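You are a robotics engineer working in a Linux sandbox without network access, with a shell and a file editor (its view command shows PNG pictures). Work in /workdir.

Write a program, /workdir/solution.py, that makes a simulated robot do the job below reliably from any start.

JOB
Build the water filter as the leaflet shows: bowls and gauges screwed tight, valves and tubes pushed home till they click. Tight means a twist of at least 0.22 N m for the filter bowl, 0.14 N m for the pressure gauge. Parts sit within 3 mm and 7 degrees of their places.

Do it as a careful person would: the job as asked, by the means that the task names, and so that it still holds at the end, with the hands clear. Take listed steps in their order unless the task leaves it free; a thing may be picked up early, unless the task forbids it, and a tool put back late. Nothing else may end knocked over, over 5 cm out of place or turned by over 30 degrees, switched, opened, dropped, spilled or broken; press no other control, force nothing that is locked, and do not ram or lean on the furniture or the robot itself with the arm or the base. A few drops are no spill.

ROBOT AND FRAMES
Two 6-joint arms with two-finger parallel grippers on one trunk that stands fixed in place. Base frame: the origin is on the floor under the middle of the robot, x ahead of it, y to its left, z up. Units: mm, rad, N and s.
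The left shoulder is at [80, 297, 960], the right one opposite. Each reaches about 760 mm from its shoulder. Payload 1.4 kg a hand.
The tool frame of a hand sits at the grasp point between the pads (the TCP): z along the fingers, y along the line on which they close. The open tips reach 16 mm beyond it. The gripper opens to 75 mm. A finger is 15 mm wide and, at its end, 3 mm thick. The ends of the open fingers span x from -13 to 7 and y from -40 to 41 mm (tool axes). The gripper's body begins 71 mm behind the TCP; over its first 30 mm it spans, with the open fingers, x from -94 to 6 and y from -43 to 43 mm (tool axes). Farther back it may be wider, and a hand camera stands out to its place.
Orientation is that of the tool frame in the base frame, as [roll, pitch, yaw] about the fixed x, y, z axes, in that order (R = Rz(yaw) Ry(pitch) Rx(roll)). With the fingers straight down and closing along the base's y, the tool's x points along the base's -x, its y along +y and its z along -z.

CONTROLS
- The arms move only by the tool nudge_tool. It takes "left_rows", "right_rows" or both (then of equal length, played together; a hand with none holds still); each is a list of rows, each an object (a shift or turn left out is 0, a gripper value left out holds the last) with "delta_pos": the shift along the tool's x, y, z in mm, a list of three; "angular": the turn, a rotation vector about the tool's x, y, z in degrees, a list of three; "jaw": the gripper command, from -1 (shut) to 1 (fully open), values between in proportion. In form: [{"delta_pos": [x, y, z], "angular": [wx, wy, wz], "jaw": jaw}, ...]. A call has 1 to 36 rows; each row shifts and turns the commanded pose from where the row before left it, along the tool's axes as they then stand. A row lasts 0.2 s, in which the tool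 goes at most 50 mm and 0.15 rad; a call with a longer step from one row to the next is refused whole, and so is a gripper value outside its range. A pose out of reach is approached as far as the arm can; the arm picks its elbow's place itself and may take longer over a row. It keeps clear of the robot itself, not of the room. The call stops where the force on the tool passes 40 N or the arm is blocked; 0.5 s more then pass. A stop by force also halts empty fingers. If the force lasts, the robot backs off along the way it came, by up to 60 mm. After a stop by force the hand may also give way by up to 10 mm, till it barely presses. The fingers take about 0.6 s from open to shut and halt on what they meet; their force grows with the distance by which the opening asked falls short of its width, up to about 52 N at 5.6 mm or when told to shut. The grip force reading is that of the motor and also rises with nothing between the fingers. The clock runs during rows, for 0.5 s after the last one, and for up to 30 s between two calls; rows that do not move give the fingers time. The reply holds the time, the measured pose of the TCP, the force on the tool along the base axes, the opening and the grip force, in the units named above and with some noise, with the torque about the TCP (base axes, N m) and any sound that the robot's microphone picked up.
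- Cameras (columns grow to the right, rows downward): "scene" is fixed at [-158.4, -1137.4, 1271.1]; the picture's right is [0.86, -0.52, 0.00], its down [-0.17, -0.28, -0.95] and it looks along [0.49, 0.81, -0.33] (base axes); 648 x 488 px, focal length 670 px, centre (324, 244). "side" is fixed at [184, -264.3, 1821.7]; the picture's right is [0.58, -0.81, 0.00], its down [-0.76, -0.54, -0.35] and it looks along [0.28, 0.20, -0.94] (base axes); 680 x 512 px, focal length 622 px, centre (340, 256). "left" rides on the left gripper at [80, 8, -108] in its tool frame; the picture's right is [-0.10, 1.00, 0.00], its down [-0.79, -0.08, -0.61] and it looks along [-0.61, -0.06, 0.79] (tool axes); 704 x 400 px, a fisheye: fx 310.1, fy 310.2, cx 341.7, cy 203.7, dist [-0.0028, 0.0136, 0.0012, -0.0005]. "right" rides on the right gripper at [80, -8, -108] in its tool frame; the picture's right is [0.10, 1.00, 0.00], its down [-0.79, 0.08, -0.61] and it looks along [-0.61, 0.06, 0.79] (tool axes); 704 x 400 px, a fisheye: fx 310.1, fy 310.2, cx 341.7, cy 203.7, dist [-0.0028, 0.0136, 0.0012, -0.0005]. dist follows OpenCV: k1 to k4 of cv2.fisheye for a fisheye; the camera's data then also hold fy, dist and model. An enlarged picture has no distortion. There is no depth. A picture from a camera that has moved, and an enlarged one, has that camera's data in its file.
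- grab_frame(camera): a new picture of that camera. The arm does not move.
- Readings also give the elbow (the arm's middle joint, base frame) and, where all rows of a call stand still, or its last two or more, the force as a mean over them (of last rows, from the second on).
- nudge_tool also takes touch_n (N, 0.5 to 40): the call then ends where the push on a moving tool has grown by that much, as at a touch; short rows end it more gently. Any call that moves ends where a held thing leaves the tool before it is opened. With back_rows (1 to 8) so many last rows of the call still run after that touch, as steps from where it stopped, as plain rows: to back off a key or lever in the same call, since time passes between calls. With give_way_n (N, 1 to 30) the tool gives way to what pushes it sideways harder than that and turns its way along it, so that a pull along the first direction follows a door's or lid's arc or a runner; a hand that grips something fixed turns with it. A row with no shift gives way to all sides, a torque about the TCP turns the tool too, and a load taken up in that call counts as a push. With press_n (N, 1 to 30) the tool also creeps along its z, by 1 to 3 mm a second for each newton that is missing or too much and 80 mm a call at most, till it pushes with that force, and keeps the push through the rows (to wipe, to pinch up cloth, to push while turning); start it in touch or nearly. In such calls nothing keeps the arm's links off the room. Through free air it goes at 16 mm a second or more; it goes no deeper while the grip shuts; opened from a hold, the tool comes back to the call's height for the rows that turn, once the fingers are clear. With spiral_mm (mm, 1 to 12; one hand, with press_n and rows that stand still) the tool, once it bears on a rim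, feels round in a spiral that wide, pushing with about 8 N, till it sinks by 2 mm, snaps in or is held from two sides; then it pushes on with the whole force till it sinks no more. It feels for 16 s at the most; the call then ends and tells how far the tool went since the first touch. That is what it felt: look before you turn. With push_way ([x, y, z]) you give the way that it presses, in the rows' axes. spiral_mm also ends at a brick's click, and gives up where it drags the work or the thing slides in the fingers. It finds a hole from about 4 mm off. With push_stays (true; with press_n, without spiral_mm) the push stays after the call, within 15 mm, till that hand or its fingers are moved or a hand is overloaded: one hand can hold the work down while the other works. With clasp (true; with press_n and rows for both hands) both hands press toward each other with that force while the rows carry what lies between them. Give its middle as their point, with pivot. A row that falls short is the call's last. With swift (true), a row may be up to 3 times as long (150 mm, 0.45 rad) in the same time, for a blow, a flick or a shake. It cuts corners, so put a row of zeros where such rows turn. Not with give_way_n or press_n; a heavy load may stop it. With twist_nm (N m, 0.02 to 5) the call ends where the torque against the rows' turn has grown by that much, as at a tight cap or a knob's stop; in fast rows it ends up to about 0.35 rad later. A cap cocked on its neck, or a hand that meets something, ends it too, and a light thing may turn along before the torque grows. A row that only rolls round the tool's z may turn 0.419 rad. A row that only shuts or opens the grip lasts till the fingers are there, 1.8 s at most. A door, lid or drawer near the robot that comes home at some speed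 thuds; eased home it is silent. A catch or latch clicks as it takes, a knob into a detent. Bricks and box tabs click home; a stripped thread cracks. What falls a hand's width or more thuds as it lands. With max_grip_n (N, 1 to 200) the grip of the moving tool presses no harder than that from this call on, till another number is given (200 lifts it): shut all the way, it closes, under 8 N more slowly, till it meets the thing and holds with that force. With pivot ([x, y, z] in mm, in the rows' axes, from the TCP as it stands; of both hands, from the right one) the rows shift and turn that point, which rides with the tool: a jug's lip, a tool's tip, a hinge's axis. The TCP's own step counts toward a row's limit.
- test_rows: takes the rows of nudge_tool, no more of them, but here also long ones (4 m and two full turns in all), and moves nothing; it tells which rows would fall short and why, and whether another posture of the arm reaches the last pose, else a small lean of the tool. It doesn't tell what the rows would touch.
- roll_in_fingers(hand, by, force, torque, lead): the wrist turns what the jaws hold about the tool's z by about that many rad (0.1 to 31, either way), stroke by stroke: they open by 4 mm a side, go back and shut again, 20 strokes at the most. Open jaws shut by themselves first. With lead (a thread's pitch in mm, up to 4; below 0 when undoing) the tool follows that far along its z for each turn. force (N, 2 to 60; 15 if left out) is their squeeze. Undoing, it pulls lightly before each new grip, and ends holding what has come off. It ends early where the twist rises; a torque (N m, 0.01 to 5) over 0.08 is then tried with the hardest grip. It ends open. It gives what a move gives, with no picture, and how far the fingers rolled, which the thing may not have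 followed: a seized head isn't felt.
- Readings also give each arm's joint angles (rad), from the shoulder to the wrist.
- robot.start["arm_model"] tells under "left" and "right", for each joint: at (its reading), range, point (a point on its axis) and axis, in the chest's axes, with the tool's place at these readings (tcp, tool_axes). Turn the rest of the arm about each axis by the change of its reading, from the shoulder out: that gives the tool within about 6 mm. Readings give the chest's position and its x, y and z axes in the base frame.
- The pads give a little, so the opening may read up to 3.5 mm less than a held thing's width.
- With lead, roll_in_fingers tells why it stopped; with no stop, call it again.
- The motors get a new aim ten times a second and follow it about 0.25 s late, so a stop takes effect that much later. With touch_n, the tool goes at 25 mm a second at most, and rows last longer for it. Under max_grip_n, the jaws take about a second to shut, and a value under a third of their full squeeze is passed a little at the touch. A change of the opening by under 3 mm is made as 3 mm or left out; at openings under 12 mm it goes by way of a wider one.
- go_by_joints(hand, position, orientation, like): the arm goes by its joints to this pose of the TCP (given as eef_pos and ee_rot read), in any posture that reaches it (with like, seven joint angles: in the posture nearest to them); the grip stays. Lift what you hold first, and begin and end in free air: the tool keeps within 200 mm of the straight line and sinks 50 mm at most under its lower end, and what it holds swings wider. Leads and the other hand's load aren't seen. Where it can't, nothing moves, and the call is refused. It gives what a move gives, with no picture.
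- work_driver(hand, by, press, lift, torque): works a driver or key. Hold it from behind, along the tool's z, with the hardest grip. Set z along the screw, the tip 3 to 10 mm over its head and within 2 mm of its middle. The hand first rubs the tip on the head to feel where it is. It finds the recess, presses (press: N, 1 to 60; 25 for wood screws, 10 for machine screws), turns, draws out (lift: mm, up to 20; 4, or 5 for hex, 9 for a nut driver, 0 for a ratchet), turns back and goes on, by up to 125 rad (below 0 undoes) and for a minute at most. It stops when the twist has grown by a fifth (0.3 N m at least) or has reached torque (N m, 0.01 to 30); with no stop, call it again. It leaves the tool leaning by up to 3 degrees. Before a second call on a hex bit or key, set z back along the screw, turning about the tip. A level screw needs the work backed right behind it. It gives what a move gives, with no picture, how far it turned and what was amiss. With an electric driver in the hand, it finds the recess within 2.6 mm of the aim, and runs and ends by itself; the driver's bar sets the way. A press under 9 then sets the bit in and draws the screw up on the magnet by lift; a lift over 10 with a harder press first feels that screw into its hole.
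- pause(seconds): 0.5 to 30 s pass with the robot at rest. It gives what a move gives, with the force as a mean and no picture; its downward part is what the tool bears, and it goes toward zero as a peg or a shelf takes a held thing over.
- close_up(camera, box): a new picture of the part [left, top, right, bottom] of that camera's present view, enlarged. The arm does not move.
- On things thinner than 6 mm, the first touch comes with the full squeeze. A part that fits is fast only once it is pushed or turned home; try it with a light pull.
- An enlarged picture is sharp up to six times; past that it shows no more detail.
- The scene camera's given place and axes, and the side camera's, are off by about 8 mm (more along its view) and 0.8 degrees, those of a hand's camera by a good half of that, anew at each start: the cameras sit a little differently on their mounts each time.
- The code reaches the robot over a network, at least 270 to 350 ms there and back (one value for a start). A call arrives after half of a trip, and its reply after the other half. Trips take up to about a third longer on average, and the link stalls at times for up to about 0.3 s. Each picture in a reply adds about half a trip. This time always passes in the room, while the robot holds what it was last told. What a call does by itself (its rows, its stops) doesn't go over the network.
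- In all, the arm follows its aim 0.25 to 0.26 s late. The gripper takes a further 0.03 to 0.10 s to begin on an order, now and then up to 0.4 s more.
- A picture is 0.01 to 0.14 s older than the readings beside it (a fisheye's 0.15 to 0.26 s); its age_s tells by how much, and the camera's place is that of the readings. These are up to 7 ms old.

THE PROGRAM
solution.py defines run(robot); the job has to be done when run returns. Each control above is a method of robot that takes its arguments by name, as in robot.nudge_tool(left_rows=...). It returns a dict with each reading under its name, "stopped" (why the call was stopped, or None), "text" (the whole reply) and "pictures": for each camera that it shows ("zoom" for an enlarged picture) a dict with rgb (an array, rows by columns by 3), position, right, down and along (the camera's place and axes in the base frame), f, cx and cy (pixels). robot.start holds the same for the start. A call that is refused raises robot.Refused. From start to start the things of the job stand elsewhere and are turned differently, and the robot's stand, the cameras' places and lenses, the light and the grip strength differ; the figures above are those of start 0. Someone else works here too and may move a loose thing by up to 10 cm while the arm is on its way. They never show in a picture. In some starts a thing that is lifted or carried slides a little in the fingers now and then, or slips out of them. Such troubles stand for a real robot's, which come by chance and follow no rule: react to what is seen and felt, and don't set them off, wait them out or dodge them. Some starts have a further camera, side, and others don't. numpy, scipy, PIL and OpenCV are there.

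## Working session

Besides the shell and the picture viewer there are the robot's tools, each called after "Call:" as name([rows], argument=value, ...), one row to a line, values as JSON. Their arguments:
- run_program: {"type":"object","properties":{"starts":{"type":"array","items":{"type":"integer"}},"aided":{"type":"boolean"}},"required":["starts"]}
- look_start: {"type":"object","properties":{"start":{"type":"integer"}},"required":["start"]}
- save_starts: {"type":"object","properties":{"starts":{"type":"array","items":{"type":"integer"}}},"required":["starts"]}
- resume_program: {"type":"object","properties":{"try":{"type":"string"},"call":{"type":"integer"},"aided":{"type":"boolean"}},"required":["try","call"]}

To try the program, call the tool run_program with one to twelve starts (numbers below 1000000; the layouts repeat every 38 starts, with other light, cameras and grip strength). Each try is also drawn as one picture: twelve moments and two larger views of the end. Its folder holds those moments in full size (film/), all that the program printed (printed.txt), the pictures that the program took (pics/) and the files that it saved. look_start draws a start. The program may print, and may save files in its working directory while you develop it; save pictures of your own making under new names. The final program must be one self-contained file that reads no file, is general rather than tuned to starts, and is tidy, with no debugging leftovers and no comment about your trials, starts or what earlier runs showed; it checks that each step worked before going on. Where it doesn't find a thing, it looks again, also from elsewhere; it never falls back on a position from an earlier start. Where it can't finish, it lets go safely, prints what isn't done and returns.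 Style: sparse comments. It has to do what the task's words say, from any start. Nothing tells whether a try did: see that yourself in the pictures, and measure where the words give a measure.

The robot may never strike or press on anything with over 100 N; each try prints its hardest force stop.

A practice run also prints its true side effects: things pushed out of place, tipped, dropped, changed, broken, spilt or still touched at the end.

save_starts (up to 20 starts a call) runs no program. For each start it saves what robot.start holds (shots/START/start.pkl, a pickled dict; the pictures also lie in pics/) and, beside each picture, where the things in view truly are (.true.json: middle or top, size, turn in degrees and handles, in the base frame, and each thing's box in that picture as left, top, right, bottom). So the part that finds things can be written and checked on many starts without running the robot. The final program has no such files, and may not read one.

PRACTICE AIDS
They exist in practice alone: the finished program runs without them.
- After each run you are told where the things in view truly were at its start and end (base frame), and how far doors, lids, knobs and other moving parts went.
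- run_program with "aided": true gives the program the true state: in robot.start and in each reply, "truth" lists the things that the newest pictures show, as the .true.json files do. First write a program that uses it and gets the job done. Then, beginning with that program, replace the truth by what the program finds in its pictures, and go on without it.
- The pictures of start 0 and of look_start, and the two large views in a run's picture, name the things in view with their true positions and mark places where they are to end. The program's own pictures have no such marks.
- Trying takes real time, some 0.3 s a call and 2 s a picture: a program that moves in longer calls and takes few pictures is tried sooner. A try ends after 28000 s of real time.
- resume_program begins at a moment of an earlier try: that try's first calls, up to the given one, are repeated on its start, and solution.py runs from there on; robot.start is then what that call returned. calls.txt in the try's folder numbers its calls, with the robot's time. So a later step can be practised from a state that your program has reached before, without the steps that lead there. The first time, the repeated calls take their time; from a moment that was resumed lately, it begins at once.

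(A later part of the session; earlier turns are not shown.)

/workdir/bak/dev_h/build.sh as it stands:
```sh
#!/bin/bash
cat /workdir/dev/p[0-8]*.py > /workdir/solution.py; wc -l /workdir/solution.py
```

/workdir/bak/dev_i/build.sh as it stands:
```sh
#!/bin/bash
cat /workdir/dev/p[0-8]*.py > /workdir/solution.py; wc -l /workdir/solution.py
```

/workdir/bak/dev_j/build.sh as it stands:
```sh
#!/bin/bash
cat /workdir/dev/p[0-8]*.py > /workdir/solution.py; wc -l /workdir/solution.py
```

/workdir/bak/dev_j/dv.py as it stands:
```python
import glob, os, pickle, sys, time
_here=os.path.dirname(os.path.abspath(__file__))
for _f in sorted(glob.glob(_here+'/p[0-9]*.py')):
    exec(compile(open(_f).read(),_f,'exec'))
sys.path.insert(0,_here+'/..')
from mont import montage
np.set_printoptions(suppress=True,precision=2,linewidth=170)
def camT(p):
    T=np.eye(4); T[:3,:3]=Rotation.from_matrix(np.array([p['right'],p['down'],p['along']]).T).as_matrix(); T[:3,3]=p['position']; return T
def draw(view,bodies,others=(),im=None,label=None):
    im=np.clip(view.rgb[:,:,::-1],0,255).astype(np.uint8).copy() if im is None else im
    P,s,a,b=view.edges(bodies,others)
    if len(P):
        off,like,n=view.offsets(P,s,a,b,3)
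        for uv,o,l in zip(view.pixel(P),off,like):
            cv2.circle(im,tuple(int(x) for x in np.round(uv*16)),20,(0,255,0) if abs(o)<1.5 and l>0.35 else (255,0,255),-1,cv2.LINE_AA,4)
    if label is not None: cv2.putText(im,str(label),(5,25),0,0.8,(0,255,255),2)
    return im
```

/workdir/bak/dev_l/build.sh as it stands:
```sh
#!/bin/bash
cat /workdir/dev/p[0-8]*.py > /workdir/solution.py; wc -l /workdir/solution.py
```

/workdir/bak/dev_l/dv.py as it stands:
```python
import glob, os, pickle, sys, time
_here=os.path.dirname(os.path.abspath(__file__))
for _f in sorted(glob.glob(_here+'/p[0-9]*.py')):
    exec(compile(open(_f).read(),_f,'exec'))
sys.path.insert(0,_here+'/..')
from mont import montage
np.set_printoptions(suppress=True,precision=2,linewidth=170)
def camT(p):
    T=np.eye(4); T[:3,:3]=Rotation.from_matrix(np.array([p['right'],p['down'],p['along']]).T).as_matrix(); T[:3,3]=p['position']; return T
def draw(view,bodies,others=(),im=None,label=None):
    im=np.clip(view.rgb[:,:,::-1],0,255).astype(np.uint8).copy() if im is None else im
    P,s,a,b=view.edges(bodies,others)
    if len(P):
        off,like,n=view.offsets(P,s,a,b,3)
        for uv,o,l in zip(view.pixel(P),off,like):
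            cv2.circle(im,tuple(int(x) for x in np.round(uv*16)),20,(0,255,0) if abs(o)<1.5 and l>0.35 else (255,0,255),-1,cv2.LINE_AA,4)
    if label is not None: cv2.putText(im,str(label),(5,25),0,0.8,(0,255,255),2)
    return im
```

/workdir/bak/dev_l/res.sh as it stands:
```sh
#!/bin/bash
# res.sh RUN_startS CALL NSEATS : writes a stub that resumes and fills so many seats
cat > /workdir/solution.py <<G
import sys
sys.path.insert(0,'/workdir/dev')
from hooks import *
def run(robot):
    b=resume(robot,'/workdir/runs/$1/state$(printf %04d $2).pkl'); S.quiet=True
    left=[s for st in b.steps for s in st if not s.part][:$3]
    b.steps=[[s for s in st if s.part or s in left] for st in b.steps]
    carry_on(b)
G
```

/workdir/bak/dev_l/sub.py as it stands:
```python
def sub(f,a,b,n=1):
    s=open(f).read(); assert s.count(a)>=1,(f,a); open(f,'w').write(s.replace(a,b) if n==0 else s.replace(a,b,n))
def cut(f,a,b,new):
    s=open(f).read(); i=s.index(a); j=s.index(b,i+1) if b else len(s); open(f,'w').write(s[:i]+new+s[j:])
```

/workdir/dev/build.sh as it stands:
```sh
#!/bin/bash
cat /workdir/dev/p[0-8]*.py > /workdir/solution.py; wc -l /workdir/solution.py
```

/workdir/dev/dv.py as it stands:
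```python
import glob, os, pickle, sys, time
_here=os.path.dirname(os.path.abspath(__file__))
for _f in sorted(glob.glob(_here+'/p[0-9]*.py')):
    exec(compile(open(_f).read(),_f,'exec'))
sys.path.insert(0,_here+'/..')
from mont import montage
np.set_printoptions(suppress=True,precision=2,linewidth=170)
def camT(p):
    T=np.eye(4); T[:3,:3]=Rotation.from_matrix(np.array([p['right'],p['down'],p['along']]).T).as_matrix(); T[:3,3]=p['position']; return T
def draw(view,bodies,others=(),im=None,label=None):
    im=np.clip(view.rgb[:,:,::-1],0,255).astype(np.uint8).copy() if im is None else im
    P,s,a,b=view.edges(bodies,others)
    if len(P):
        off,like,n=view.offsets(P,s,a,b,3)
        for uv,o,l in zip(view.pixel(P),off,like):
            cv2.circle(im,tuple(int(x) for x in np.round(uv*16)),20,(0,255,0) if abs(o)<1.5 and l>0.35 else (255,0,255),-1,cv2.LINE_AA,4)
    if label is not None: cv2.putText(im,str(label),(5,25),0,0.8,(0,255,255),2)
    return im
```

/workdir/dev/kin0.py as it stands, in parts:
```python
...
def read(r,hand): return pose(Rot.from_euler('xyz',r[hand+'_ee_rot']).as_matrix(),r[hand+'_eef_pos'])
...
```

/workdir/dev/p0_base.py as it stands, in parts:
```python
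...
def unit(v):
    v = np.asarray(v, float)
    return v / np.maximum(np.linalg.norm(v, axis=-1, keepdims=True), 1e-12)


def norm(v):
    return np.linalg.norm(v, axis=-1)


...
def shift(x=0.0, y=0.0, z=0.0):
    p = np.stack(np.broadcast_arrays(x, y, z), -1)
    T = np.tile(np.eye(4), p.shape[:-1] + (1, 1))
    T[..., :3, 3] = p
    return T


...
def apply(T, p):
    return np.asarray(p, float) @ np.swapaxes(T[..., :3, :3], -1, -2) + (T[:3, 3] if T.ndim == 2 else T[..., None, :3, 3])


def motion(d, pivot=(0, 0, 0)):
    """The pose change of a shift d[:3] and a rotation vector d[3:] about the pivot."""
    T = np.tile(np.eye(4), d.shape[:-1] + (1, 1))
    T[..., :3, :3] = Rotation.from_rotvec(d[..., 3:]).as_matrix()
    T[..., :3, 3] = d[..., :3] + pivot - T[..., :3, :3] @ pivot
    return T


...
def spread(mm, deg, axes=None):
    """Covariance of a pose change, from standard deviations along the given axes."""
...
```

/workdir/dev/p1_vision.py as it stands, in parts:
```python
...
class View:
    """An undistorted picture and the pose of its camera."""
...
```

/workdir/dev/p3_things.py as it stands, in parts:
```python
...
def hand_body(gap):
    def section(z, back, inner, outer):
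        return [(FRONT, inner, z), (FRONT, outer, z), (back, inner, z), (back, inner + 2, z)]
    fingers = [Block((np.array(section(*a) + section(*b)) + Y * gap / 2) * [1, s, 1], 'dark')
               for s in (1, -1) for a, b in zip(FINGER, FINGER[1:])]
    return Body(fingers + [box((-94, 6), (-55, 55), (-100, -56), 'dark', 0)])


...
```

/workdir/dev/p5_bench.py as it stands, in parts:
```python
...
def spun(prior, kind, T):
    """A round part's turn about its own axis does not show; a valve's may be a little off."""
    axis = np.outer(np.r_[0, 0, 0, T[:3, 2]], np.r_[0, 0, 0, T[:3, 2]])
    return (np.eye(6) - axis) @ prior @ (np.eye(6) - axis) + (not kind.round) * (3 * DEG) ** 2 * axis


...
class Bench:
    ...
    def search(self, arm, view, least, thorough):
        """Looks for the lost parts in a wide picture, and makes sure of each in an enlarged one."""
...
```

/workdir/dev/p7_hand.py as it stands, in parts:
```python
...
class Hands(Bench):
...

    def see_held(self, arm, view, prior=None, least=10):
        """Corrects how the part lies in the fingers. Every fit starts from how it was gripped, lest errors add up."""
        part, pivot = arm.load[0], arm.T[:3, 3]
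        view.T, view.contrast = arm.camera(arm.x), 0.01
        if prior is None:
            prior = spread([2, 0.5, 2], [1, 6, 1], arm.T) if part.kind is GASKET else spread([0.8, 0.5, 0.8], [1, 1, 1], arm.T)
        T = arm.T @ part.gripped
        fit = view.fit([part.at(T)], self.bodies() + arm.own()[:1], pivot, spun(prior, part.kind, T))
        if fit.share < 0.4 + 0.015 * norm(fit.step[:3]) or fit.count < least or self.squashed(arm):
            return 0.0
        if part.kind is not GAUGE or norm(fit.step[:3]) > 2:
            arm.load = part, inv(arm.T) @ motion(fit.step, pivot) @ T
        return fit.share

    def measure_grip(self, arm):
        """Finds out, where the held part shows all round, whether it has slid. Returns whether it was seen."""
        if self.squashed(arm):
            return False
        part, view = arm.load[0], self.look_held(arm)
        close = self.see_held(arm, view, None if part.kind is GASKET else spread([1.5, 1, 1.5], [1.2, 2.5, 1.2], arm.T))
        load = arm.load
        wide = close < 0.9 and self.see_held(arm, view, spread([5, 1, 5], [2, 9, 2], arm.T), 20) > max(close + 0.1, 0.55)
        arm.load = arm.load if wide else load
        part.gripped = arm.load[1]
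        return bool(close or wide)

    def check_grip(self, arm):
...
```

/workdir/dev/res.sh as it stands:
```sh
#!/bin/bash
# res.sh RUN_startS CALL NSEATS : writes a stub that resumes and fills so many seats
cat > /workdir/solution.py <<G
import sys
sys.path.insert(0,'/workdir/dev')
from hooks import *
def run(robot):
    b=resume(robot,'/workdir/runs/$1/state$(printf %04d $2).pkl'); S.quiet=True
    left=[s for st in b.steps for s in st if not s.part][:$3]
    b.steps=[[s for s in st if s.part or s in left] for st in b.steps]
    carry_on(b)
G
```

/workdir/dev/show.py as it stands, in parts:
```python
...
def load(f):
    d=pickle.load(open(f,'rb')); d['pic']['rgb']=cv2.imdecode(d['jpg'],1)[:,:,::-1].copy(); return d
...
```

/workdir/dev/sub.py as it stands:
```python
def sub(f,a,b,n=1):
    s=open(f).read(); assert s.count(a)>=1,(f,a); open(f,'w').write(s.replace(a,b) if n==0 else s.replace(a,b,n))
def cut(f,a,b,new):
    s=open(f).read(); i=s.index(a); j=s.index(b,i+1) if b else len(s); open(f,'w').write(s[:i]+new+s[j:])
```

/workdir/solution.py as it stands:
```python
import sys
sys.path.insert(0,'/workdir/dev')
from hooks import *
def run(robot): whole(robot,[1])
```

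```bash
cd /workdir; grep -n "plan\|TROUBLE\|entered\|check\|see_held\|put\|STOP" runs/082_start66/log.txt | cut -c1-200 | head -60
```

```text
21:[  60   174s] plan sediment cartridge at [-50. 372.  43.] c2.7 left h55 t30 0 seat 2.1s
29:[  63   183s] plan sediment cartridge at [-50. 374.  44.] c2.7 left h55 t30 0 seat 0.6s
35:[  75   206s]    see_held 0.7127272727272728 held at [-52.5 375.5  26.7] lean [ 0.9 -0. ] err [-0.8  1.5  0.2] yaw -2/-19.0 tilt 0.9/0
36:[  75   206s]    see_held 0.5826086956521739 held at [-56.5 375.7  28.7] lean [ 8.8 -0.6] err [1.  1.3 1.7] yaw -4/-19.0 tilt 8.8/0
37:[  78   224s]    see_held 0.7535714285714286 held at [ 6.7 81.1 77.5] lean [ 0.3 -0.2] err [-0.   0.9 -0. ] yaw -38/-49.0 tilt 0.4/0
38:[  78   224s]    see_held 0.6170212765957447 held at [ 3.  83.1 79.5] lean [ 7.5 -3.6] err [1.6 0.4 1.6] yaw -26/-49.0 tilt 8.3/0
39:[  80   231s]    see_held 0.7017543859649122 held at [ 8.6 79.5 73.2] lean [-0.1 -0.1] err [ 0.5  0.3 -0.3] yaw -119/-49.0 tilt 0.2/1
41:[  83   241s]    see_held 0.7291666666666666 held at [ 8.  79.8 58.7] lean [-0.1 -0.1] err [-0.1  0.7  0.2] yaw -141/-49.0 tilt 0.1/1
42:[  83   241s] entered sediment cartridge 7 calls
45:[  89   259s] check sediment cartridge True [0. 0. 0. 0. 0. 0.] TRUE [ 8. 79. 92.] yaw -49.0 tilt 0 want [ 8.5 80.  91.9]
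46:[  89   260s] plan carbon cartridge at [ 79. 321.  43.] c3.0 left h55 t45 0 seat 0.5s
51:[  91   267s] plan carbon cartridge at [ 81. 320.  43.] c3.0 left h55 t45 0 seat 0.5s
57:[ 101   288s]    see_held 0.0 held at [ 77.5 321.7  22.8] lean [ 0.8 -0.2] err [ 1.2  2.5 20.3] yaw -16/105.0 tilt 0.9/1
58:[ 101   288s]    see_held 0.0 held at [ 77.5 321.7  22.8] lean [ 0.8 -0.2] err [ 1.2  2.5 20.3] yaw -16/105.0 tilt 0.9/1
59:[ 105   307s]    see_held 0.5119047619047619 held at [ 6.2  1.2 77.6] lean [0.8 0.1] err [-0.2  1.3 18.1] yaw 7/90.0 tilt 0.8/1
60:[ 105   307s]    see_held 0.44751381215469616 held at [ 5.5  1.2 82. ] lean [ 6.3 -0.6] err [ 3.2  0.8 22.2] yaw -6/90.0 tilt 6.4/1
61:[ 107   313s]    see_held 0.48026315789473684 held at [ 5.4  0.6 67.5] lean [0.5 0.3] err [-1.3  0.8 17. ] yaw 35/90.0 tilt 0.6/1
62:[ 108   315s]    see_held 0.4868421052631579 held at [ 5.2  0.6 67.4] lean [0.6 0.3] err [-1.4  0.8 16.9] yaw 25/90.0 tilt 0.7/1
71:[ 118   351s]    see_held 0.0 held at [ 9.2 -0.6 66.6] lean [ 0.  -0.5] err [ 0.2  0.  16.1] yaw -90/90.0 tilt 0.5/2
72:[ 121   358s]    see_held 0.4521276595744681 held at [ 5.8 -0.4 75.5] lean [ 2.2 -1.1] err [-0.6 -0.2 18.9] yaw -26/90.0 tilt 2.4/2
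73:[ 121   358s]    see_held 0.4627659574468085 held at [ 5.7 -0.4 75.5] lean [ 2.2 -1.1] err [-0.7 -0.2 19. ] yaw -26/90.0 tilt 2.5/2
74:[ 122   360s]    see_held 0.4429530201342282 held at [ 5.8  0.1 75. ] lean [ 2.4 -1.2] err [-0.5  0.2 18.5] yaw -28/90.0 tilt 2.7/2
83:[ 132   395s]    see_held 0.4557823129251701 held at [ 8.4 -0.5 66.6] lean [-0.2 -0.2] err [-0.7  0.4 16.1] yaw -134/91.0 tilt 0.3/1
84:[ 135   400s]    see_held 0.4656084656084656 held at [ 5.9 -0.2 78.8] lean [ 1.7 -0.9] err [-0.9  0.1 19.3] yaw -29/90.0 tilt 1.9/2
85:[ 135   400s]    see_held 0.0 held at [ 5.9 -0.2 78.8] lean [ 1.7 -0.9] err [-0.9  0.1 19.3] yaw -29/90.0 tilt 1.9/2
86:[ 137   405s]    see_held 0.4295774647887324 held at [ 6.8  0.5 72.8] lean [0.6 0.4] err [-1.7  0.8 18.3] yaw 32/90.0 tilt 0.7/0
95:[ 147   439s]    see_held 0.0 held at [11.  -1.1 68.1] lean [-1.4 -0.1] err [ 1.  -0.2 17.6] yaw -175/91.0 tilt 1.4/3
96:[ 150   445s]    see_held 0.44886363636363635 held at [ 4.6 -1.3 76.7] lean [ 3.7 -1. ] err [-2.7 -1.  18.1] yaw -15/90.0 tilt 3.8/4
97:[ 150   445s]    see_held 0.0 held at [ 4.6 -1.3 76.7] lean [ 3.7 -1. ] err [-2.7 -1.  18.1] yaw -15/90.0 tilt 3.8/4
98:[ 152   451s]    see_held 0.4785714285714286 held at [ 7.1  1.2 70.9] lean [ 0.8 -0.2] err [-1.3  1.  18.4] yaw -15/90.0 tilt 0.8/1
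107:[ 162   481s]    see_held 0.0 held at [14.3 -1.7 68.1] lean [-1.8 -0. ] err [ 2.   0.3 16.6] yaw -179/92.0 tilt 1.8/5
108:[ 163   483s] TROUBLE Trouble the carbon cartridge does not go in
109:[ 169   500s]    see_held 0.0 held at [ 80.4 321.5  29.4] lean [-0.2 -0. ] err [ 3.3 -1.5 17.9] yaw -162/106.0 tilt 0.2/7
110:[ 169   500s]    see_held 0.0 held at [ 80.4 321.5  29.4] lean [-0.2 -0. ] err [ 3.3 -1.5 17.9] yaw -162/106.0 tilt 0.2/7
111:[ 175   511s] put carbon cartridge [ 89.  321.1  41.7]
112:[ 177   512s] plan carbon cartridge at [ 89. 321.  42.] c3.1 left h68 t50 0 seat 0.5s
117:[ 179   517s] plan carbon cartridge at [ 86. 321.  42.] c3.1 left h68 t50 0 seat 0.5s
123:[ 190   535s]    see_held 0.7938144329896907 held at [ 82.1 322.1  24.9] lean [ 0.2 -0.8] err [ 0.3  1.5 -0.6] yaw -77/105.0 tilt 0.9/1
124:[ 190   535s]    see_held 0.7979274611398963 held at [ 82.1 322.1  24.9] lean [ 0.3 -0.8] err [ 0.4  1.5 -0.6] yaw -69/105.0 tilt 0.9/1
125:[ 194   557s]    see_held 0.7819548872180451 held at [ 9.3  0.7 79.3] lean [-0.2  0.7] err [ 0.1  1.2 -0.2] yaw 105/31.0 tilt 0.7/1
126:[ 194   558s]    see_held 0.7218045112781954 held at [ 9.3  0.7 79.4] lean [-0.2  0.9] err [ 0.1  1.4 -0.1] yaw 105/31.0 tilt 1.0/1
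127:[ 196   563s]    see_held 0.7777777777777778 held at [ 9.5 -0.  73.4] lean [0.4 0.2] err [ 0.8  1.2 -0.1] yaw 33/30.0 tilt 0.4/2
129:[ 199   570s]    see_held 0.8181818181818182 held at [ 8.2 -0.2 57.1] lean [0.4 0.3] err [ 0.4  2.1 -0.4] yaw 40/30.0 tilt 0.5/2
130:[ 199   570s] entered carbon cartridge 7 calls
133:[ 205   580s] check carbon cartridge True [0. 0. 0. 0. 0. 0.] TRUE [ 8. -1. 92.] yaw 30.0 tilt 0 want [ 8.5  0.  91.9]
134:[ 205   581s] plan polishing cartridge at [100. 393.  43.] c3.7 left h68 t70 308 seat 0.4s
137:[ 207   585s] plan polishing cartridge at [100. 397.  43.] c3.9 left h68 t70 337 seat 0.4s
143:[ 217   603s]    see_held 0.735 held at [ 96.1 397.1  23.6] lean [2.  0.1] err [0.6 1.2 0.1] yaw 3/108.0 tilt 2.0/1
144:[ 217   603s]    see_held 0.69 held at [ 96.3 397.   23.6] lean [2.1 0.1] err [0.8 1.1 0.1] yaw 3/108.0 tilt 2.1/1
145:[ 222   624s]    see_held 0.75 held at [  7.  -79.5  78.3] lean [-0.3 -0.2] err [-0.3  1.3 -0.2] yaw -148/115.0 tilt 0.4/1
146:[ 222   624s]    see_held 0.7549019607843137 held at [  7.  -79.5  78.3] lean [-0.3 -0.2] err [-0.3  1.3 -0.2] yaw -147/115.0 tilt 0.4/1
147:[ 224   628s]    see_held 0.8450704225352113 held at [  9.6 -79.5  72.5] lean [-0.1 -0.5] err [0.5 1.2 0. ] yaw -107/116.0 tilt 0.5/1
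150:[ 228   639s]    see_held 0.8275862068965517 held at [  7.5 -79.9  55.8] lean [ 0.4 -0.6] err [-0.1  0.7 -0.7] yaw -51/116.0 tilt 0.7/1
151:[ 228   639s] entered polishing cartridge 8 calls
154:[ 234   650s] check polishing cartridge True [0. 0. 0. 0. 0. 0.] TRUE [  9. -80.  92.] yaw 116.0 tilt 0 want [  8.5 -80.   91.9]
```

```bash
cd /workdir; grep -n -B6 -A6 "TROUBLE" runs/082_start30/log.txt | cut -c1-200; tail -5 runs/082_start30/trace.txt | cut -c1-260; python - <<'E'
import glob,re
import numpy as np
for f in sorted(glob.glob('runs/06[5-7]*/log.txt')+glob.glob('runs/075*/log.txt')+glob.glob('runs/082*/log.txt')):
    kind=None; shown=False; L=open(f).read().splitlines()
    for i,l in enumerate(L):
        m=re.search(r'\] plan (.*?) at .* (left|right) (h\d+ t-?\d+)',l)
        if m: kind=m.group(1)+' '+m.group(3); shown=False
        m=re.search(r'see_held (\S+) held at \[(.*?)\] lean \[(.*?)\] err \[(.*?)\].*tilt (\S+)',l)
        if m and not shown:
            e=np.array(m.group(4).split(),float)
            if np.linalg.norm(e)>7.5:
                shown=True
                tr=next((x[x.index('TROUBLE')+8:][:60] if 'TROUBLE' in x else x[13:40] for x in L[i:] if 'TROUBLE' in x or '] check' in x or '] put' in x),'')
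                print(f[5:-8],l[1:5],kind,'share %.2f'%float(m.group(1)),e,m.group(5),'->',tr)
E
```

```text
68-[ 119   324s]    see inlet valve True  (array([-149.4,  202.9,    9. ]), 'err [-2.4 -4.5  2. ] yaw -21/69.0 tilt 90.0/90')
69-[ 119   324s]    see gauge False  
70-[ 119   325s]    see gauge True  (array([-111.5,  286. ,   15. ]), 'err [-1.5 -1.  -0.5] yaw 43/-92.0 tilt 0.4/0')
71-[ 119   325s]       sorts ['sedi', 'carb', 'poli'] [-139.  361.]
72-[ 119   325s]    see polishing cartridge True  (array([-138.4,  360.2,   44.1]), 'err [-1.4 -0.8  2.1] yaw -23/23.0 tilt 0.5/0')
73-[ 119   325s] plan polishing cartridge at [-138.  360.   44.] c3.0 left h55 t45 45 seat 0.6s
74:[ 119   326s] TROUBLE Trouble no free way
75-[ 121   329s] plan polishing cartridge at [-138.  360.   44.] c3.0 left h55 t45 45 seat 0.6s
76-[ 123   333s]    see inlet valve True  (array([-147.9,  203.1,    8.8]), 'err [-0.9 -4.3  1.9] yaw -21/69.0 tilt 90.0/90')
77-[ 123   333s]    see gauge True  (array([ -5.7, 258.4,  15.1]), 'err [-0.7 -0.6 -0.4] yaw 6/19.0 tilt 0.6/0')
78-[ 123   334s]    see gauge True  (array([-109.9,  286.2,   14.8]), 'err [ 0.2 -0.8 -0.7] yaw 27/-92.0 tilt 0.6/0')
79-[ 123   334s]       sorts ['sedi', 'carb', 'poli'] [-138.  360.]
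80-[ 123   334s]    see polishing cartridge True  (array([-137.9,  359.6,   44.2]), 'err [-0.9 -1.4  2.2] yaw 1/23.0 tilt 0.6/0')
144 l relax<let_go<fit_cartridge 2 at [  8.5 -79.2 106.2] moved [-0.1  0.1  0.2  0.   0.  -0. ] short [-0.  -0.1 -0.3 -0.   0.  -0. ] F [ 5.1 -5.4  4.2] M [0.02 0.12 0.  ] gap 33.8 grip 56.0 room 23.2 q [-0.76  1.03  0.97  0.47  0.34  0.32]
145 l relax<let_go<fit_cartridge 2 at [  7.6 -78.4 103.8] moved [-0.9  0.7 -2.3  0.1  0.2  0. ] short [ 1.  -0.8  2.4 -0.1 -0.2 -0. ] F [-4.4  3.3 -0.2] M [ 0.06  0.07 -0.01] gap 47.5 grip 0.0 room 16.0 q [-0.76  1.03  0.97  0.46  0.34  0.32]
146 l follow<line<let_go 8 at [-22.8 -68.9 135.9] moved [-30.4   9.5  32.   -0.2  -0.1   0.3] short [-2.1  1.9  2.   0.5  0.3  0.5] F [ 2.9 -2.5 -1.1] M [-0.03 -0.05 -0.06] gap 47.5 grip 0.1 room 25.0 q [-0.79  0.85  1.17  0.45  0.36  0.34]
148 l follow<travel<park 26 at [-284.5  481.3  375. ] moved [-261.5  550.3  239.4   -5.4   13.9   60. ] short [-1.2 -1.2 -7.7 -0.9  0.2 -0.7] F [ 2.1 -0.5  1.5] M [ 0.07 -0.03  0.07] gap 47.5 grip 0.2 room 25.0 q [ 0.74 -0.29  1.57  1.37  0.01  0.01]
149 r follow<travel<park 2 at [-276.3 -443.9  362.8] moved [ 1.4 -1.5  0.6 -0.4 -0.3 -0. ] short [ 0.1 -2.2 -0.2 -0.8  0.3  0.2] F [ 0.4 -0.5  0.7] M [ 0.08  0.02 -0.04] gap 74.9 grip 0.0 room 25.0 q [-0.75 -0.3   1.6   1.35  0.   -0.  ]
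065_start53 1166 inlet valve h42 t25 share 0.76 [ 1.7 -8.2 -4.7] 3.4/1 ->  check inlet valve True [0.
065_start56 1303 outlet valve h42 t-10 share 0.47 [-3.7  7.6  1.2] 15.2/1 ->  check outlet valve True [0
065_start57  379 bowl h124 t-40 share 0.60 [ 7.2 -2.8 -0.1] 88.0/90 ->  put bowl [-162.2 -281.7   
065_start57  525 bowl h64 t-45 share 0.96 [ 6.5 -3.9  0.6] 89.6/90 ->  put bowl [-166.6 -278.3   
065_start58 1148 outlet valve h42 t-10 share 0.45 [ 5.3 -5.8  0.2] 16.5/1 ->  check outlet valve True [0
066_start190  984 gauge h19 t140 share 0.56 [ 7.3 -0.5 -2. ] 94.0/91 -> Trouble the gauge has slid in the fingers
066_start192  237 bowl h64 t-45 share 0.96 [-2.7  7.9 22. ] 90.9/93 -> Trouble the bowl slipped out of the fingers
067_start202 1128 outlet valve h42 t-10 share 0.46 [ 6.5 -6.4 -0. ] 16.6/1 ->  check outlet valve True [0
067_start203  238 sediment cartridge h68 t60 share 0.53 [-7.1  1.5 -7.2] 1.9/2 ->  check sediment cartridge T
067_start209  636 bowl h64 t30 share 0.00 [-14.1 -20.9  13.5] 5.5/39 -> Trouble no bowl can be taken
067_start236 1247 inlet valve h42 t35 share 0.79 [ 7.6  0.5 -2.8] 3.1/0 ->  check inlet valve True [0.
075_start95  552 bowl h64 t30 share 0.00 [ 1.3 -0.7 10.5] 0.3/1 -> Trouble the bowl has slid in the fingers
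075_start96  160 sediment cartridge h55 t45 share 0.00 [-1.5 -0.8 24.9] 2.1/3 -> Trouble no sediment cartridge can be taken
075_start96  177 carbon cartridge h55 t30 share 0.00 [245.  -16.2  68.4] 0.7/90 ->  put sediment cartridge [17
082_start106  107 carbon cartridge h55 t45 share 0.53 [-7.1 -0.2  4.9] 1.1/0 ->  check carbon cartridge Tru
082_start66  101 carbon cartridge h55 t45 share 0.00 [ 1.2  2.5 20.3] 0.9/1 -> Trouble the carbon cartridge does not go in
```

```bash
cd /workdir/dev; cat > sl.py <<'E'
from dv import *
import show,re,multiprocessing as mp
kinds={k.name:k for k in [GASKET,BOWL,GAUGE,*CARTRIDGES,*VALVES,*TUBES]}
def cases(f):
    kind=None; out={}
    for l in open(f):
        m=re.search(r'\] plan (.*?) at ',l)
        if m: kind=m.group(1)
        m=re.search(r'see_held (\S+) held at \[(.*?)\] lean \[(.*?)\] err \[(.*?)\].*tilt (\S+?)/',l)
        if m:
            n=int(l[1:5]); v=[np.array(m.group(k).split(),float) for k in (2,3,4)]
            if n in out: out[n][2].append(float(m.group(1)))
            else: out[n]=[f,kind,[float(m.group(1))],*v,float(m.group(5)),n]
    return [c for c in out.values() if len(c[2])>=2 and max(c[2])<0.66 and kinds[c[1]].round and c[1]!='gasket']
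def one(c):
    f,name,shares,at,lean,err,tilt,n=c; kind=kinds[name]
    fs=[x for x in sorted(glob.glob(f[:-7]+'rec/*.pkl')) if int(x[-8:-4])<=n]; d=show.load(fs[-1])
    v=View(d['pic'],d['T1'],d['balance']); v.contrast=0.01
    z=unit(np.r_[lean*DEG,np.cos(tilt*DEG)]); x=unit(np.cross(z,[0.3,1,0.2])); T=np.eye(4); T[:3,:3]=np.c_[x,np.cross(z,x),z]; T[:3,3]=at
    tool=d['tool']; pivot=tool[:3,3]
    others=[MANIFOLD,LEAFLET.at(shift(85))]+[kinds[k].at(S) for k,S,_ in d['parts'] if S is not None]+[hand_body(d['gap']).at(tool)]
    down=unit(-Z+tool[2,1]*tool[:3,1]); res=[]
    for S,prior in ((T,spread([12,1,12],[2,9,2],tool)),(shift(*18*down)@T,spread([6,1,6],[2,9,2],tool))):
        fit=v.fit([kind.at(S)],others,pivot,spun(prior,kind,S)); N=motion(fit.step,pivot)@S
        moved=apply(N,[0,0,kind.height/2])-apply(T,[0,0,kind.height/2])
        res.append((fit.share,fit.count,norm(moved),norm(err+moved)))
    return f[14:-8],n,name,max(shares),norm(err),res
if __name__=='__main__':
    C=sum((cases(f) for f in sorted(glob.glob('/workdir/runs/06[5-7]*/log.txt')+glob.glob('/workdir/runs/075*/log.txt')+glob.glob('/workdir/runs/082*/log.txt'))),[])
    print(len(C))
    with mp.Pool(2) as p: R=p.map(one,C)
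    pickle.dump(R,open('/tmp/sl.pkl','wb'))
    for r in R:
        if r[4]>5.5 or any(s>r[3]+0.05 and s>0.5 and m>6.5 for s,c,m,e in r[5]): print(*r[:3],'%.2f err %.1f'%r[3:5],' | '.join('%.2f n%d moved %.1f err %.1f'%x for x in r[5]))
E
time OMP_NUM_THREADS=1 python sl.py
```

```text
323
065_start54 240 bowl 0.60 err 5.9 0.59 n129 moved 0.3 err 6.0 | 0.60 n134 moved 0.3 err 6.0
065_start57 379 bowl 0.60 err 7.3 0.43 n42 moved 5.0 err 10.5 | 0.47 n32 moved 10.6 err 12.4
066_start191 593 bowl 0.61 err 5.7 0.61 n77 moved 0.1 err 5.7 | 0.56 n71 moved 0.2 err 5.6
066_start194 522 bowl 0.58 err 5.6 0.58 n100 moved 0.1 err 5.6 | 0.57 n100 moved 0.1 err 5.5
067_start203 238 sediment cartridge 0.60 err 10.2 0.63 n118 moved 3.6 err 9.7 | 0.40 n53 moved 21.1 err 29.0
067_start207 1007 gauge 0.52 err 1.6 0.63 n187 moved 14.0 err 13.1 | 0.66 n191 moved 7.8 err 6.9
067_start209 636 bowl 0.00 err 28.6 0.26 n34 moved 22.0 err 32.8 | 0.30 n55 moved 34.2 err 49.3
067_start209 643 bowl 0.00 err 33.3 0.09 n15 moved 29.3 err 57.7 | 0.26 n42 moved 27.2 err 33.5
075_start228 415 bowl 0.58 err 7.2 0.61 n92 moved 2.6 err 4.8 | 0.23 n48 moved 18.2 err 18.0
075_start95 552 bowl 0.62 err 10.6 0.64 n89 moved 11.6 err 2.7 | 0.64 n89 moved 11.7 err 2.7
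075_start96 160 sediment cartridge 0.00 err 25.0 0.36 n69 moved 4.6 err 23.3 | 0.62 n87 moved 24.3 err 1.7
075_start96 166 sediment cartridge 0.00 err 25.8 0.39 n75 moved 4.7 err 24.3 | 0.62 n88 moved 24.3 err 1.7
075_start96 177 carbon cartridge 0.00 err 254.9 0.03 n4 moved 26.4 err 274.1 | 0.05 n11 moved 13.2 err 246.0
082_start66 101 carbon cartridge 0.00 err 20.5 0.32 n58 moved 1.8 err 21.3 | 0.83 n143 moved 21.0 err 2.5
082_start66 105 carbon cartridge 0.51 err 18.1 0.48 n80 moved 14.4 err 32.2 | 0.87 n151 moved 18.3 err 1.5
082_start66 121 carbon cartridge 0.46 err 18.9 0.46 n72 moved 14.7 err 33.1 | 0.83 n114 moved 18.5 err 1.4
082_start66 135 carbon cartridge 0.47 err 19.3 0.44 n77 moved 10.8 err 29.5 | 0.63 n76 moved 13.6 err 5.8
082_start66 150 carbon cartridge 0.45 err 18.3 0.44 n79 moved 7.5 err 25.0 | 0.71 n77 moved 13.0 err 6.2
082_start66 169 carbon cartridge 0.00 err 18.3 0.36 n65 moved 2.1 err 20.1 | 0.65 n64 moved 18.3 err 1.6
real	0m42.608s
user	1m16.133s
sys	0m6.475s
```

```bash
cd /workdir/dev; python - <<'E'
from sub import sub
f='p7_hand.py'
sub(f,"def see_held(self, arm, view, prior=None, least=10):","def see_held(self, arm, view, prior=None, least=10, sunk=0.0):")
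sub(f,"        T = arm.T @ part.gripped\n","        T = shift(*sunk * unit(arm.T[2, 1] * arm.T[:3, 1] - Z)) @ arm.T @ part.gripped\n")
sub(f,'''        close = self.see_held(arm, view, None if part.kind is GASKET else spread([1.5, 1, 1.5], [1.2, 2.5, 1.2], arm.T))
        load = arm.load
        wide = close < 0.9 and self.see_held(arm, view, spread([5, 1, 5], [2, 9, 2], arm.T), 20) > max(close + 0.1, 0.55)
        arm.load = arm.load if wide else load
        part.gripped = arm.load[1]
        return bool(close or wide)
''','''        best = self.see_held(arm, view, None if part.kind is GASKET else spread([1.5, 1, 1.5], [1.2, 2.5, 1.2], arm.T))
        # a poor fit is tried more widely, and a long part also well down between the pads
        for sunk, poor in ((0, 0.9), (18, 0.6 * (part.kind.height > 60))):
            load = arm.load
            share = best < poor and self.see_held(arm, view, spread([5, 1, 5], [2, 9, 2], arm.T), 20, sunk)
            best, arm.load = (share, arm.load) if share > max(best + 0.1, 0.55) else (best, load)
        part.gripped = arm.load[1]
        return best > 0
''')
E
awk '$1>=116 && $1<=125' ../runs/082_start30/trace.txt | cut -c1-250; ls ../runs/082_start66/state*; ls ../runs/082_start30/state*
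```

```text
116 l follow<line<let_go 8 at [-26.3  -1.9 138.8] moved [-33.2  -0.7  30.5  -0.3   0.   -0.2] short [-2.   2.6  2.9  0.6  0.1  0.8] F [ 6.1 -4.2 -0.9] M [-0.02 -0.03 -0.06] gap 47.9 grip 0.0 room 25.0 q [-0.74  0.69  1.43  0.4   0.49  0.52]
118 l follow<travel<face 16 at [-101.3  346.4  156.6] moved [-74.9 348.3  18.   10.   52.2 -33.7] short [ 0.5  0.3 -1.9 -0.6  0.6 -0.9] F [-7.6  0.  -1. ] M [ 0.08 -0.05  0.05] gap 47.9 grip 0.0 room 25.0 q [ 0.03  0.68  1.29  1.37 -0.03 -0.66]
120 l relax<back_off<withdraw 2 at [-101.8  346.8  156.4] moved [-0.8  0.1 -0.2 -0.1  0.1 -0. ] short [ 0.8 -0.1  0.2  0.1 -0.1  0. ] F [-1.5  0.9 -0.2] M [-0.05  0.01  0.02] gap 47.9 grip 0.2 room 25.0 q [ 0.03  0.68  1.29  1.37 -0.03 -0.66]
121 r relax<back_off<withdraw 2 at [-277.7 -442.5  362.2] moved [-1.   0.  -0.2  0.3 -0.1 -0.4] short [ 1.  -0.   0.2 -0.3  0.1  0.4] F [ 0.   1.6 -0.8] M [ 0.05  0.02 -0.03] gap 74.9 grip 0.0 room 25.0 q [-0.76 -0.3   1.6   1.36  0.01 -0.  ]
122 l follow<travel<face 12 at [-111.3  369.8  159.7] moved [ -9.5  23.1   3.4   2.1 -12.4  52.9] short [ 2.2 -0.3  2.3 -0.4 -0.7  0.6] F [6.5 1.1 0.2] M [ 0.05  0.03 -0.03] gap 47.9 grip 0.0 room 25.0 q [ 0.19  0.44  1.61  1.04 -0.04  0.1 ]
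124 l follow<travel<come_to 16 at [-164.2  334.3   92.1] moved [-52.6 -35.6 -67.8  22.9 -32.3  25.9] short [ 2.1  1.3  0.1  0.3 -0.6  0.6] F [ 0.2 -0.5  3.6] M [-0.03  0.1  -0.06] gap 47.9 grip 0.1 room 25.0 q [-0.17  0.04  2.56  0.07  0.61  0.75]
../runs/082_start66/state0060.pkl
../runs/082_start66/state0076.pkl
../runs/082_start66/state0089.pkl
../runs/082_start66/state0103.pkl
../runs/082_start66/state0163.pkl
../runs/082_start66/state0175.pkl
../runs/082_start66/state0177.pkl
../runs/082_start66/state0192.pkl
../runs/082_start66/state0205.pkl
../runs/082_start66/state0220.pkl
../runs/082_start66/state0234.pkl
../runs/082_start30/state0061.pkl
../runs/082_start30/state0077.pkl
../runs/082_start30/state0090.pkl
../runs/082_start30/state0104.pkl
../runs/082_start30/state0117.pkl
../runs/082_start30/state0119.pkl
../runs/082_start30/state0121.pkl
../runs/082_start30/state0134.pkl
../runs/082_start30/state0147.pkl
```

```bash
cd /workdir; dev/res.sh 082_start66 89 1; cat solution.py
```

```text
import sys
sys.path.insert(0,'/workdir/dev')
from hooks import *
def run(robot):
    b=resume(robot,'/workdir/runs/082_start66/state0089.pkl'); S.quiet=True
    left=[s for st in b.steps for s in st if not s.part][:1]
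    b.steps=[[s for s in st if s.part or s in left] for st in b.steps]
    carry_on(b)
```

Call:
resume_program(try="082_start66", call=89, aided=true)

```text
start 66: the program ran to its end; ended at 291 s after 55 calls; force stops 0; side effects: none; picture: runs/083_start66/film.png
truly, at the start (base frame, mm): bowl gasket middle [365.0, -27.0, 755.0], turned -90.0 degrees; sediment cartridge middle [465.0, 259.0, 782.0], turned -19.0 degrees; bowl gasket middle [365.0, -115.0, 755.0], turned -90.0 degrees; carbon cartridge middle [596.0, 205.0, 782.0], turned 111.0 degrees; bowl gasket middle [365.0, -203.0, 755.0], turned -90.0 degrees; polishing cartridge middle [613.0, 280.0, 782.0], turned 107.0 degrees; filter bowl middle [331.0, -412.0, 767.0], turned -87.0 degrees; filter bowl middle [600.0, -499.0, 767.0], turned 64.0 degrees; filter bowl middle [361.0, -295.0, 767.0], turned -10.0 degrees; pressure gauge middle [372.0, 343.0, 757.0], turned -122.0 degrees; inlet valve middle [314.0, 111.0, 751.0], turned -115.0 degrees; inlet tube middle [442.0, -480.0, 781.0], turned -90.0 degrees; pressure gauge middle [399.0, 97.0, 757.0], turned 157.0 degrees; outlet valve middle [395.0, -600.0, 751.0], turned -139.0 degrees; outlet tube middle [498.0, -480.0, 781.0], turned -90.0 degrees
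truly, at the end (base frame, mm): bowl gasket middle [365.0, -27.0, 755.0], turned -90.0 degrees; sediment cartridge middle [523.0, -36.0, 832.0], turned -49.0 degrees; bowl gasket middle [365.0, -115.0, 755.0], turned -90.0 degrees; carbon cartridge middle [523.0, -115.0, 832.0], turned 60.0 degrees; bowl gasket middle [365.0, -203.0, 755.0], turned -90.0 degrees; polishing cartridge middle [613.0, 280.0, 782.0], turned 107.0 degrees; filter bowl middle [331.0, -412.0, 767.0], turned -87.0 degrees; filter bowl middle [600.0, -499.0, 767.0], turned 64.0 degrees; filter bowl middle [361.0, -295.0, 767.0], turned -10.0 degrees; pressure gauge middle [372.0, 343.0, 757.0], turned -122.0 degrees; inlet valve middle [314.0, 111.0, 751.0], turned -115.0 degrees; inlet tube middle [442.0, -480.0, 781.0], turned -90.0 degrees; pressure gauge middle [399.0, 97.0, 757.0], turned 157.0 degrees; outlet valve middle [395.0, -600.0, 751.0], turned -139.0 degrees; outlet tube middle [498.0, -480.0, 781.0], turned -90.0 degrees
Trying again: the carbon cartridge has slid in the fingers.
```

```bash
cd /workdir; grep -n "plan\|TROUBLE\|entered\|check\|see_held\|put\|STOP\|NUDG" runs/083_*/log.txt | cut -c1-200 | head -40
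```

```text
1:[  89   109s] plan carbon cartridge at [ 79. 321.  43.] c3.0 left h55 t45 0 seat 0.5s
6:[  91   114s] plan carbon cartridge at [ 81. 321.  43.] c3.0 left h55 t45 0 seat 0.4s
12:[ 102   134s]    see_held 0.0 held at [ 76.1 321.5  23.6] lean [ 1.4 -0.3] err [ 2.2  1.3 23. ] yaw -10/104.0 tilt 1.5/0
13:[ 102   134s]    see_held 0.0 held at [ 76.1 321.5  23.6] lean [ 1.4 -0.3] err [ 2.2  1.3 23. ] yaw -10/104.0 tilt 1.5/0
14:[ 102   134s]    see_held 0.8823529411764706 held at [ 72.7 321.7   0.1] lean [0.3 0.2] err [-2.1  1.8 -0.4] yaw 31/104.0 tilt 0.3/0
15:[ 102   134s] TROUBLE Trouble the carbon cartridge has slid in the fingers
16:[ 105   140s]    see_held 0.9230769230769231 held at [ 79.7 320.6  28. ] lean [0.4 0. ] err [ 0.   1.6 -0.5] yaw 4/104.0 tilt 0.4/0
18:[ 111   151s] put carbon cartridge [ 82.7 320.5  41.6]
19:[ 113   153s] plan carbon cartridge at [ 83. 320.  42.] c3.0 left h55 t45 30 seat 0.5s
24:[ 115   158s] plan carbon cartridge at [ 84. 321.  42.] c3.0 left h55 t45 30 seat 0.4s
30:[ 127   179s]    see_held 0.7591623036649214 held at [ 81.7 320.6  22.6] lean [ 0.3 -1.1] err [-0.   0.8 -0.9] yaw -72/104.0 tilt 1.1/1
31:[ 127   179s]    see_held 0.7591623036649214 held at [ 81.7 320.6  22.6] lean [ 0.4 -1.1] err [ 0.   0.8 -0.9] yaw -69/104.0 tilt 1.2/1
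32:[ 131   196s]    see_held 0.6702702702702703 held at [ 9.7  0.9 79.7] lean [ 0.1 -0.2] err [-0.2 -0.2  0.2] yaw -55/59.0 tilt 0.2/1
33:[ 131   196s]    see_held 0.6648648648648648 held at [ 9.7  0.9 79.6] lean [ 0.2 -0.2] err [-0.2 -0.2  0.1] yaw -47/59.0 tilt 0.2/1
34:[ 133   199s]    see_held 0.75 held at [ 7.9  1.2 69.6] lean [ 0.2 -0.3] err [-1.   1.   0.1] yaw -54/59.0 tilt 0.4/1
36:[ 136   206s]    see_held 0.7207792207792207 held at [ 6.6  1.  50.3] lean [ 0.3 -0.2] err [-1.2  0.8 -0.2] yaw -43/59.0 tilt 0.4/1
37:[ 136   206s] entered carbon cartridge 7 calls
40:[ 142   220s] check carbon cartridge True [0. 0. 0. 0. 0. 0.] TRUE [ 8.  0. 92.] yaw 60.0 tilt 0 want [ 8.5  0.  91.9]
```

```bash
cd /workdir; dev/build.sh; python -c "import ast;ast.parse(open('solution.py').read())"; cp solution.py bak/solution_084.py; ls runs | sed 's/.*_start//' | sort -n | uniq | tr '\n' ' '
```

```text
2012 /workdir/solution.py
0 12 13 14 15 16 17 18 19 20 21 22 23 24 25 26 27 28 29 30 31 32 33 34 35 36 37 38 39 40 41 42 43 44 45 46 47 48 50 51 52 53 54 55 56 57 58 59 60 61 62 63 64 65 66 67 68 69 76 77 78 79 80 81 83 85 88 89 90 91 92 93 94 95 96 97 106 114 115 116 117 118 119 120 121 122 123 124 125 152 153 155 157 190 191 192 193 194 195 196 197 198 199 200 201 202 203 204 205 206 207 208 209 211 228 229 234 236 239 
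```

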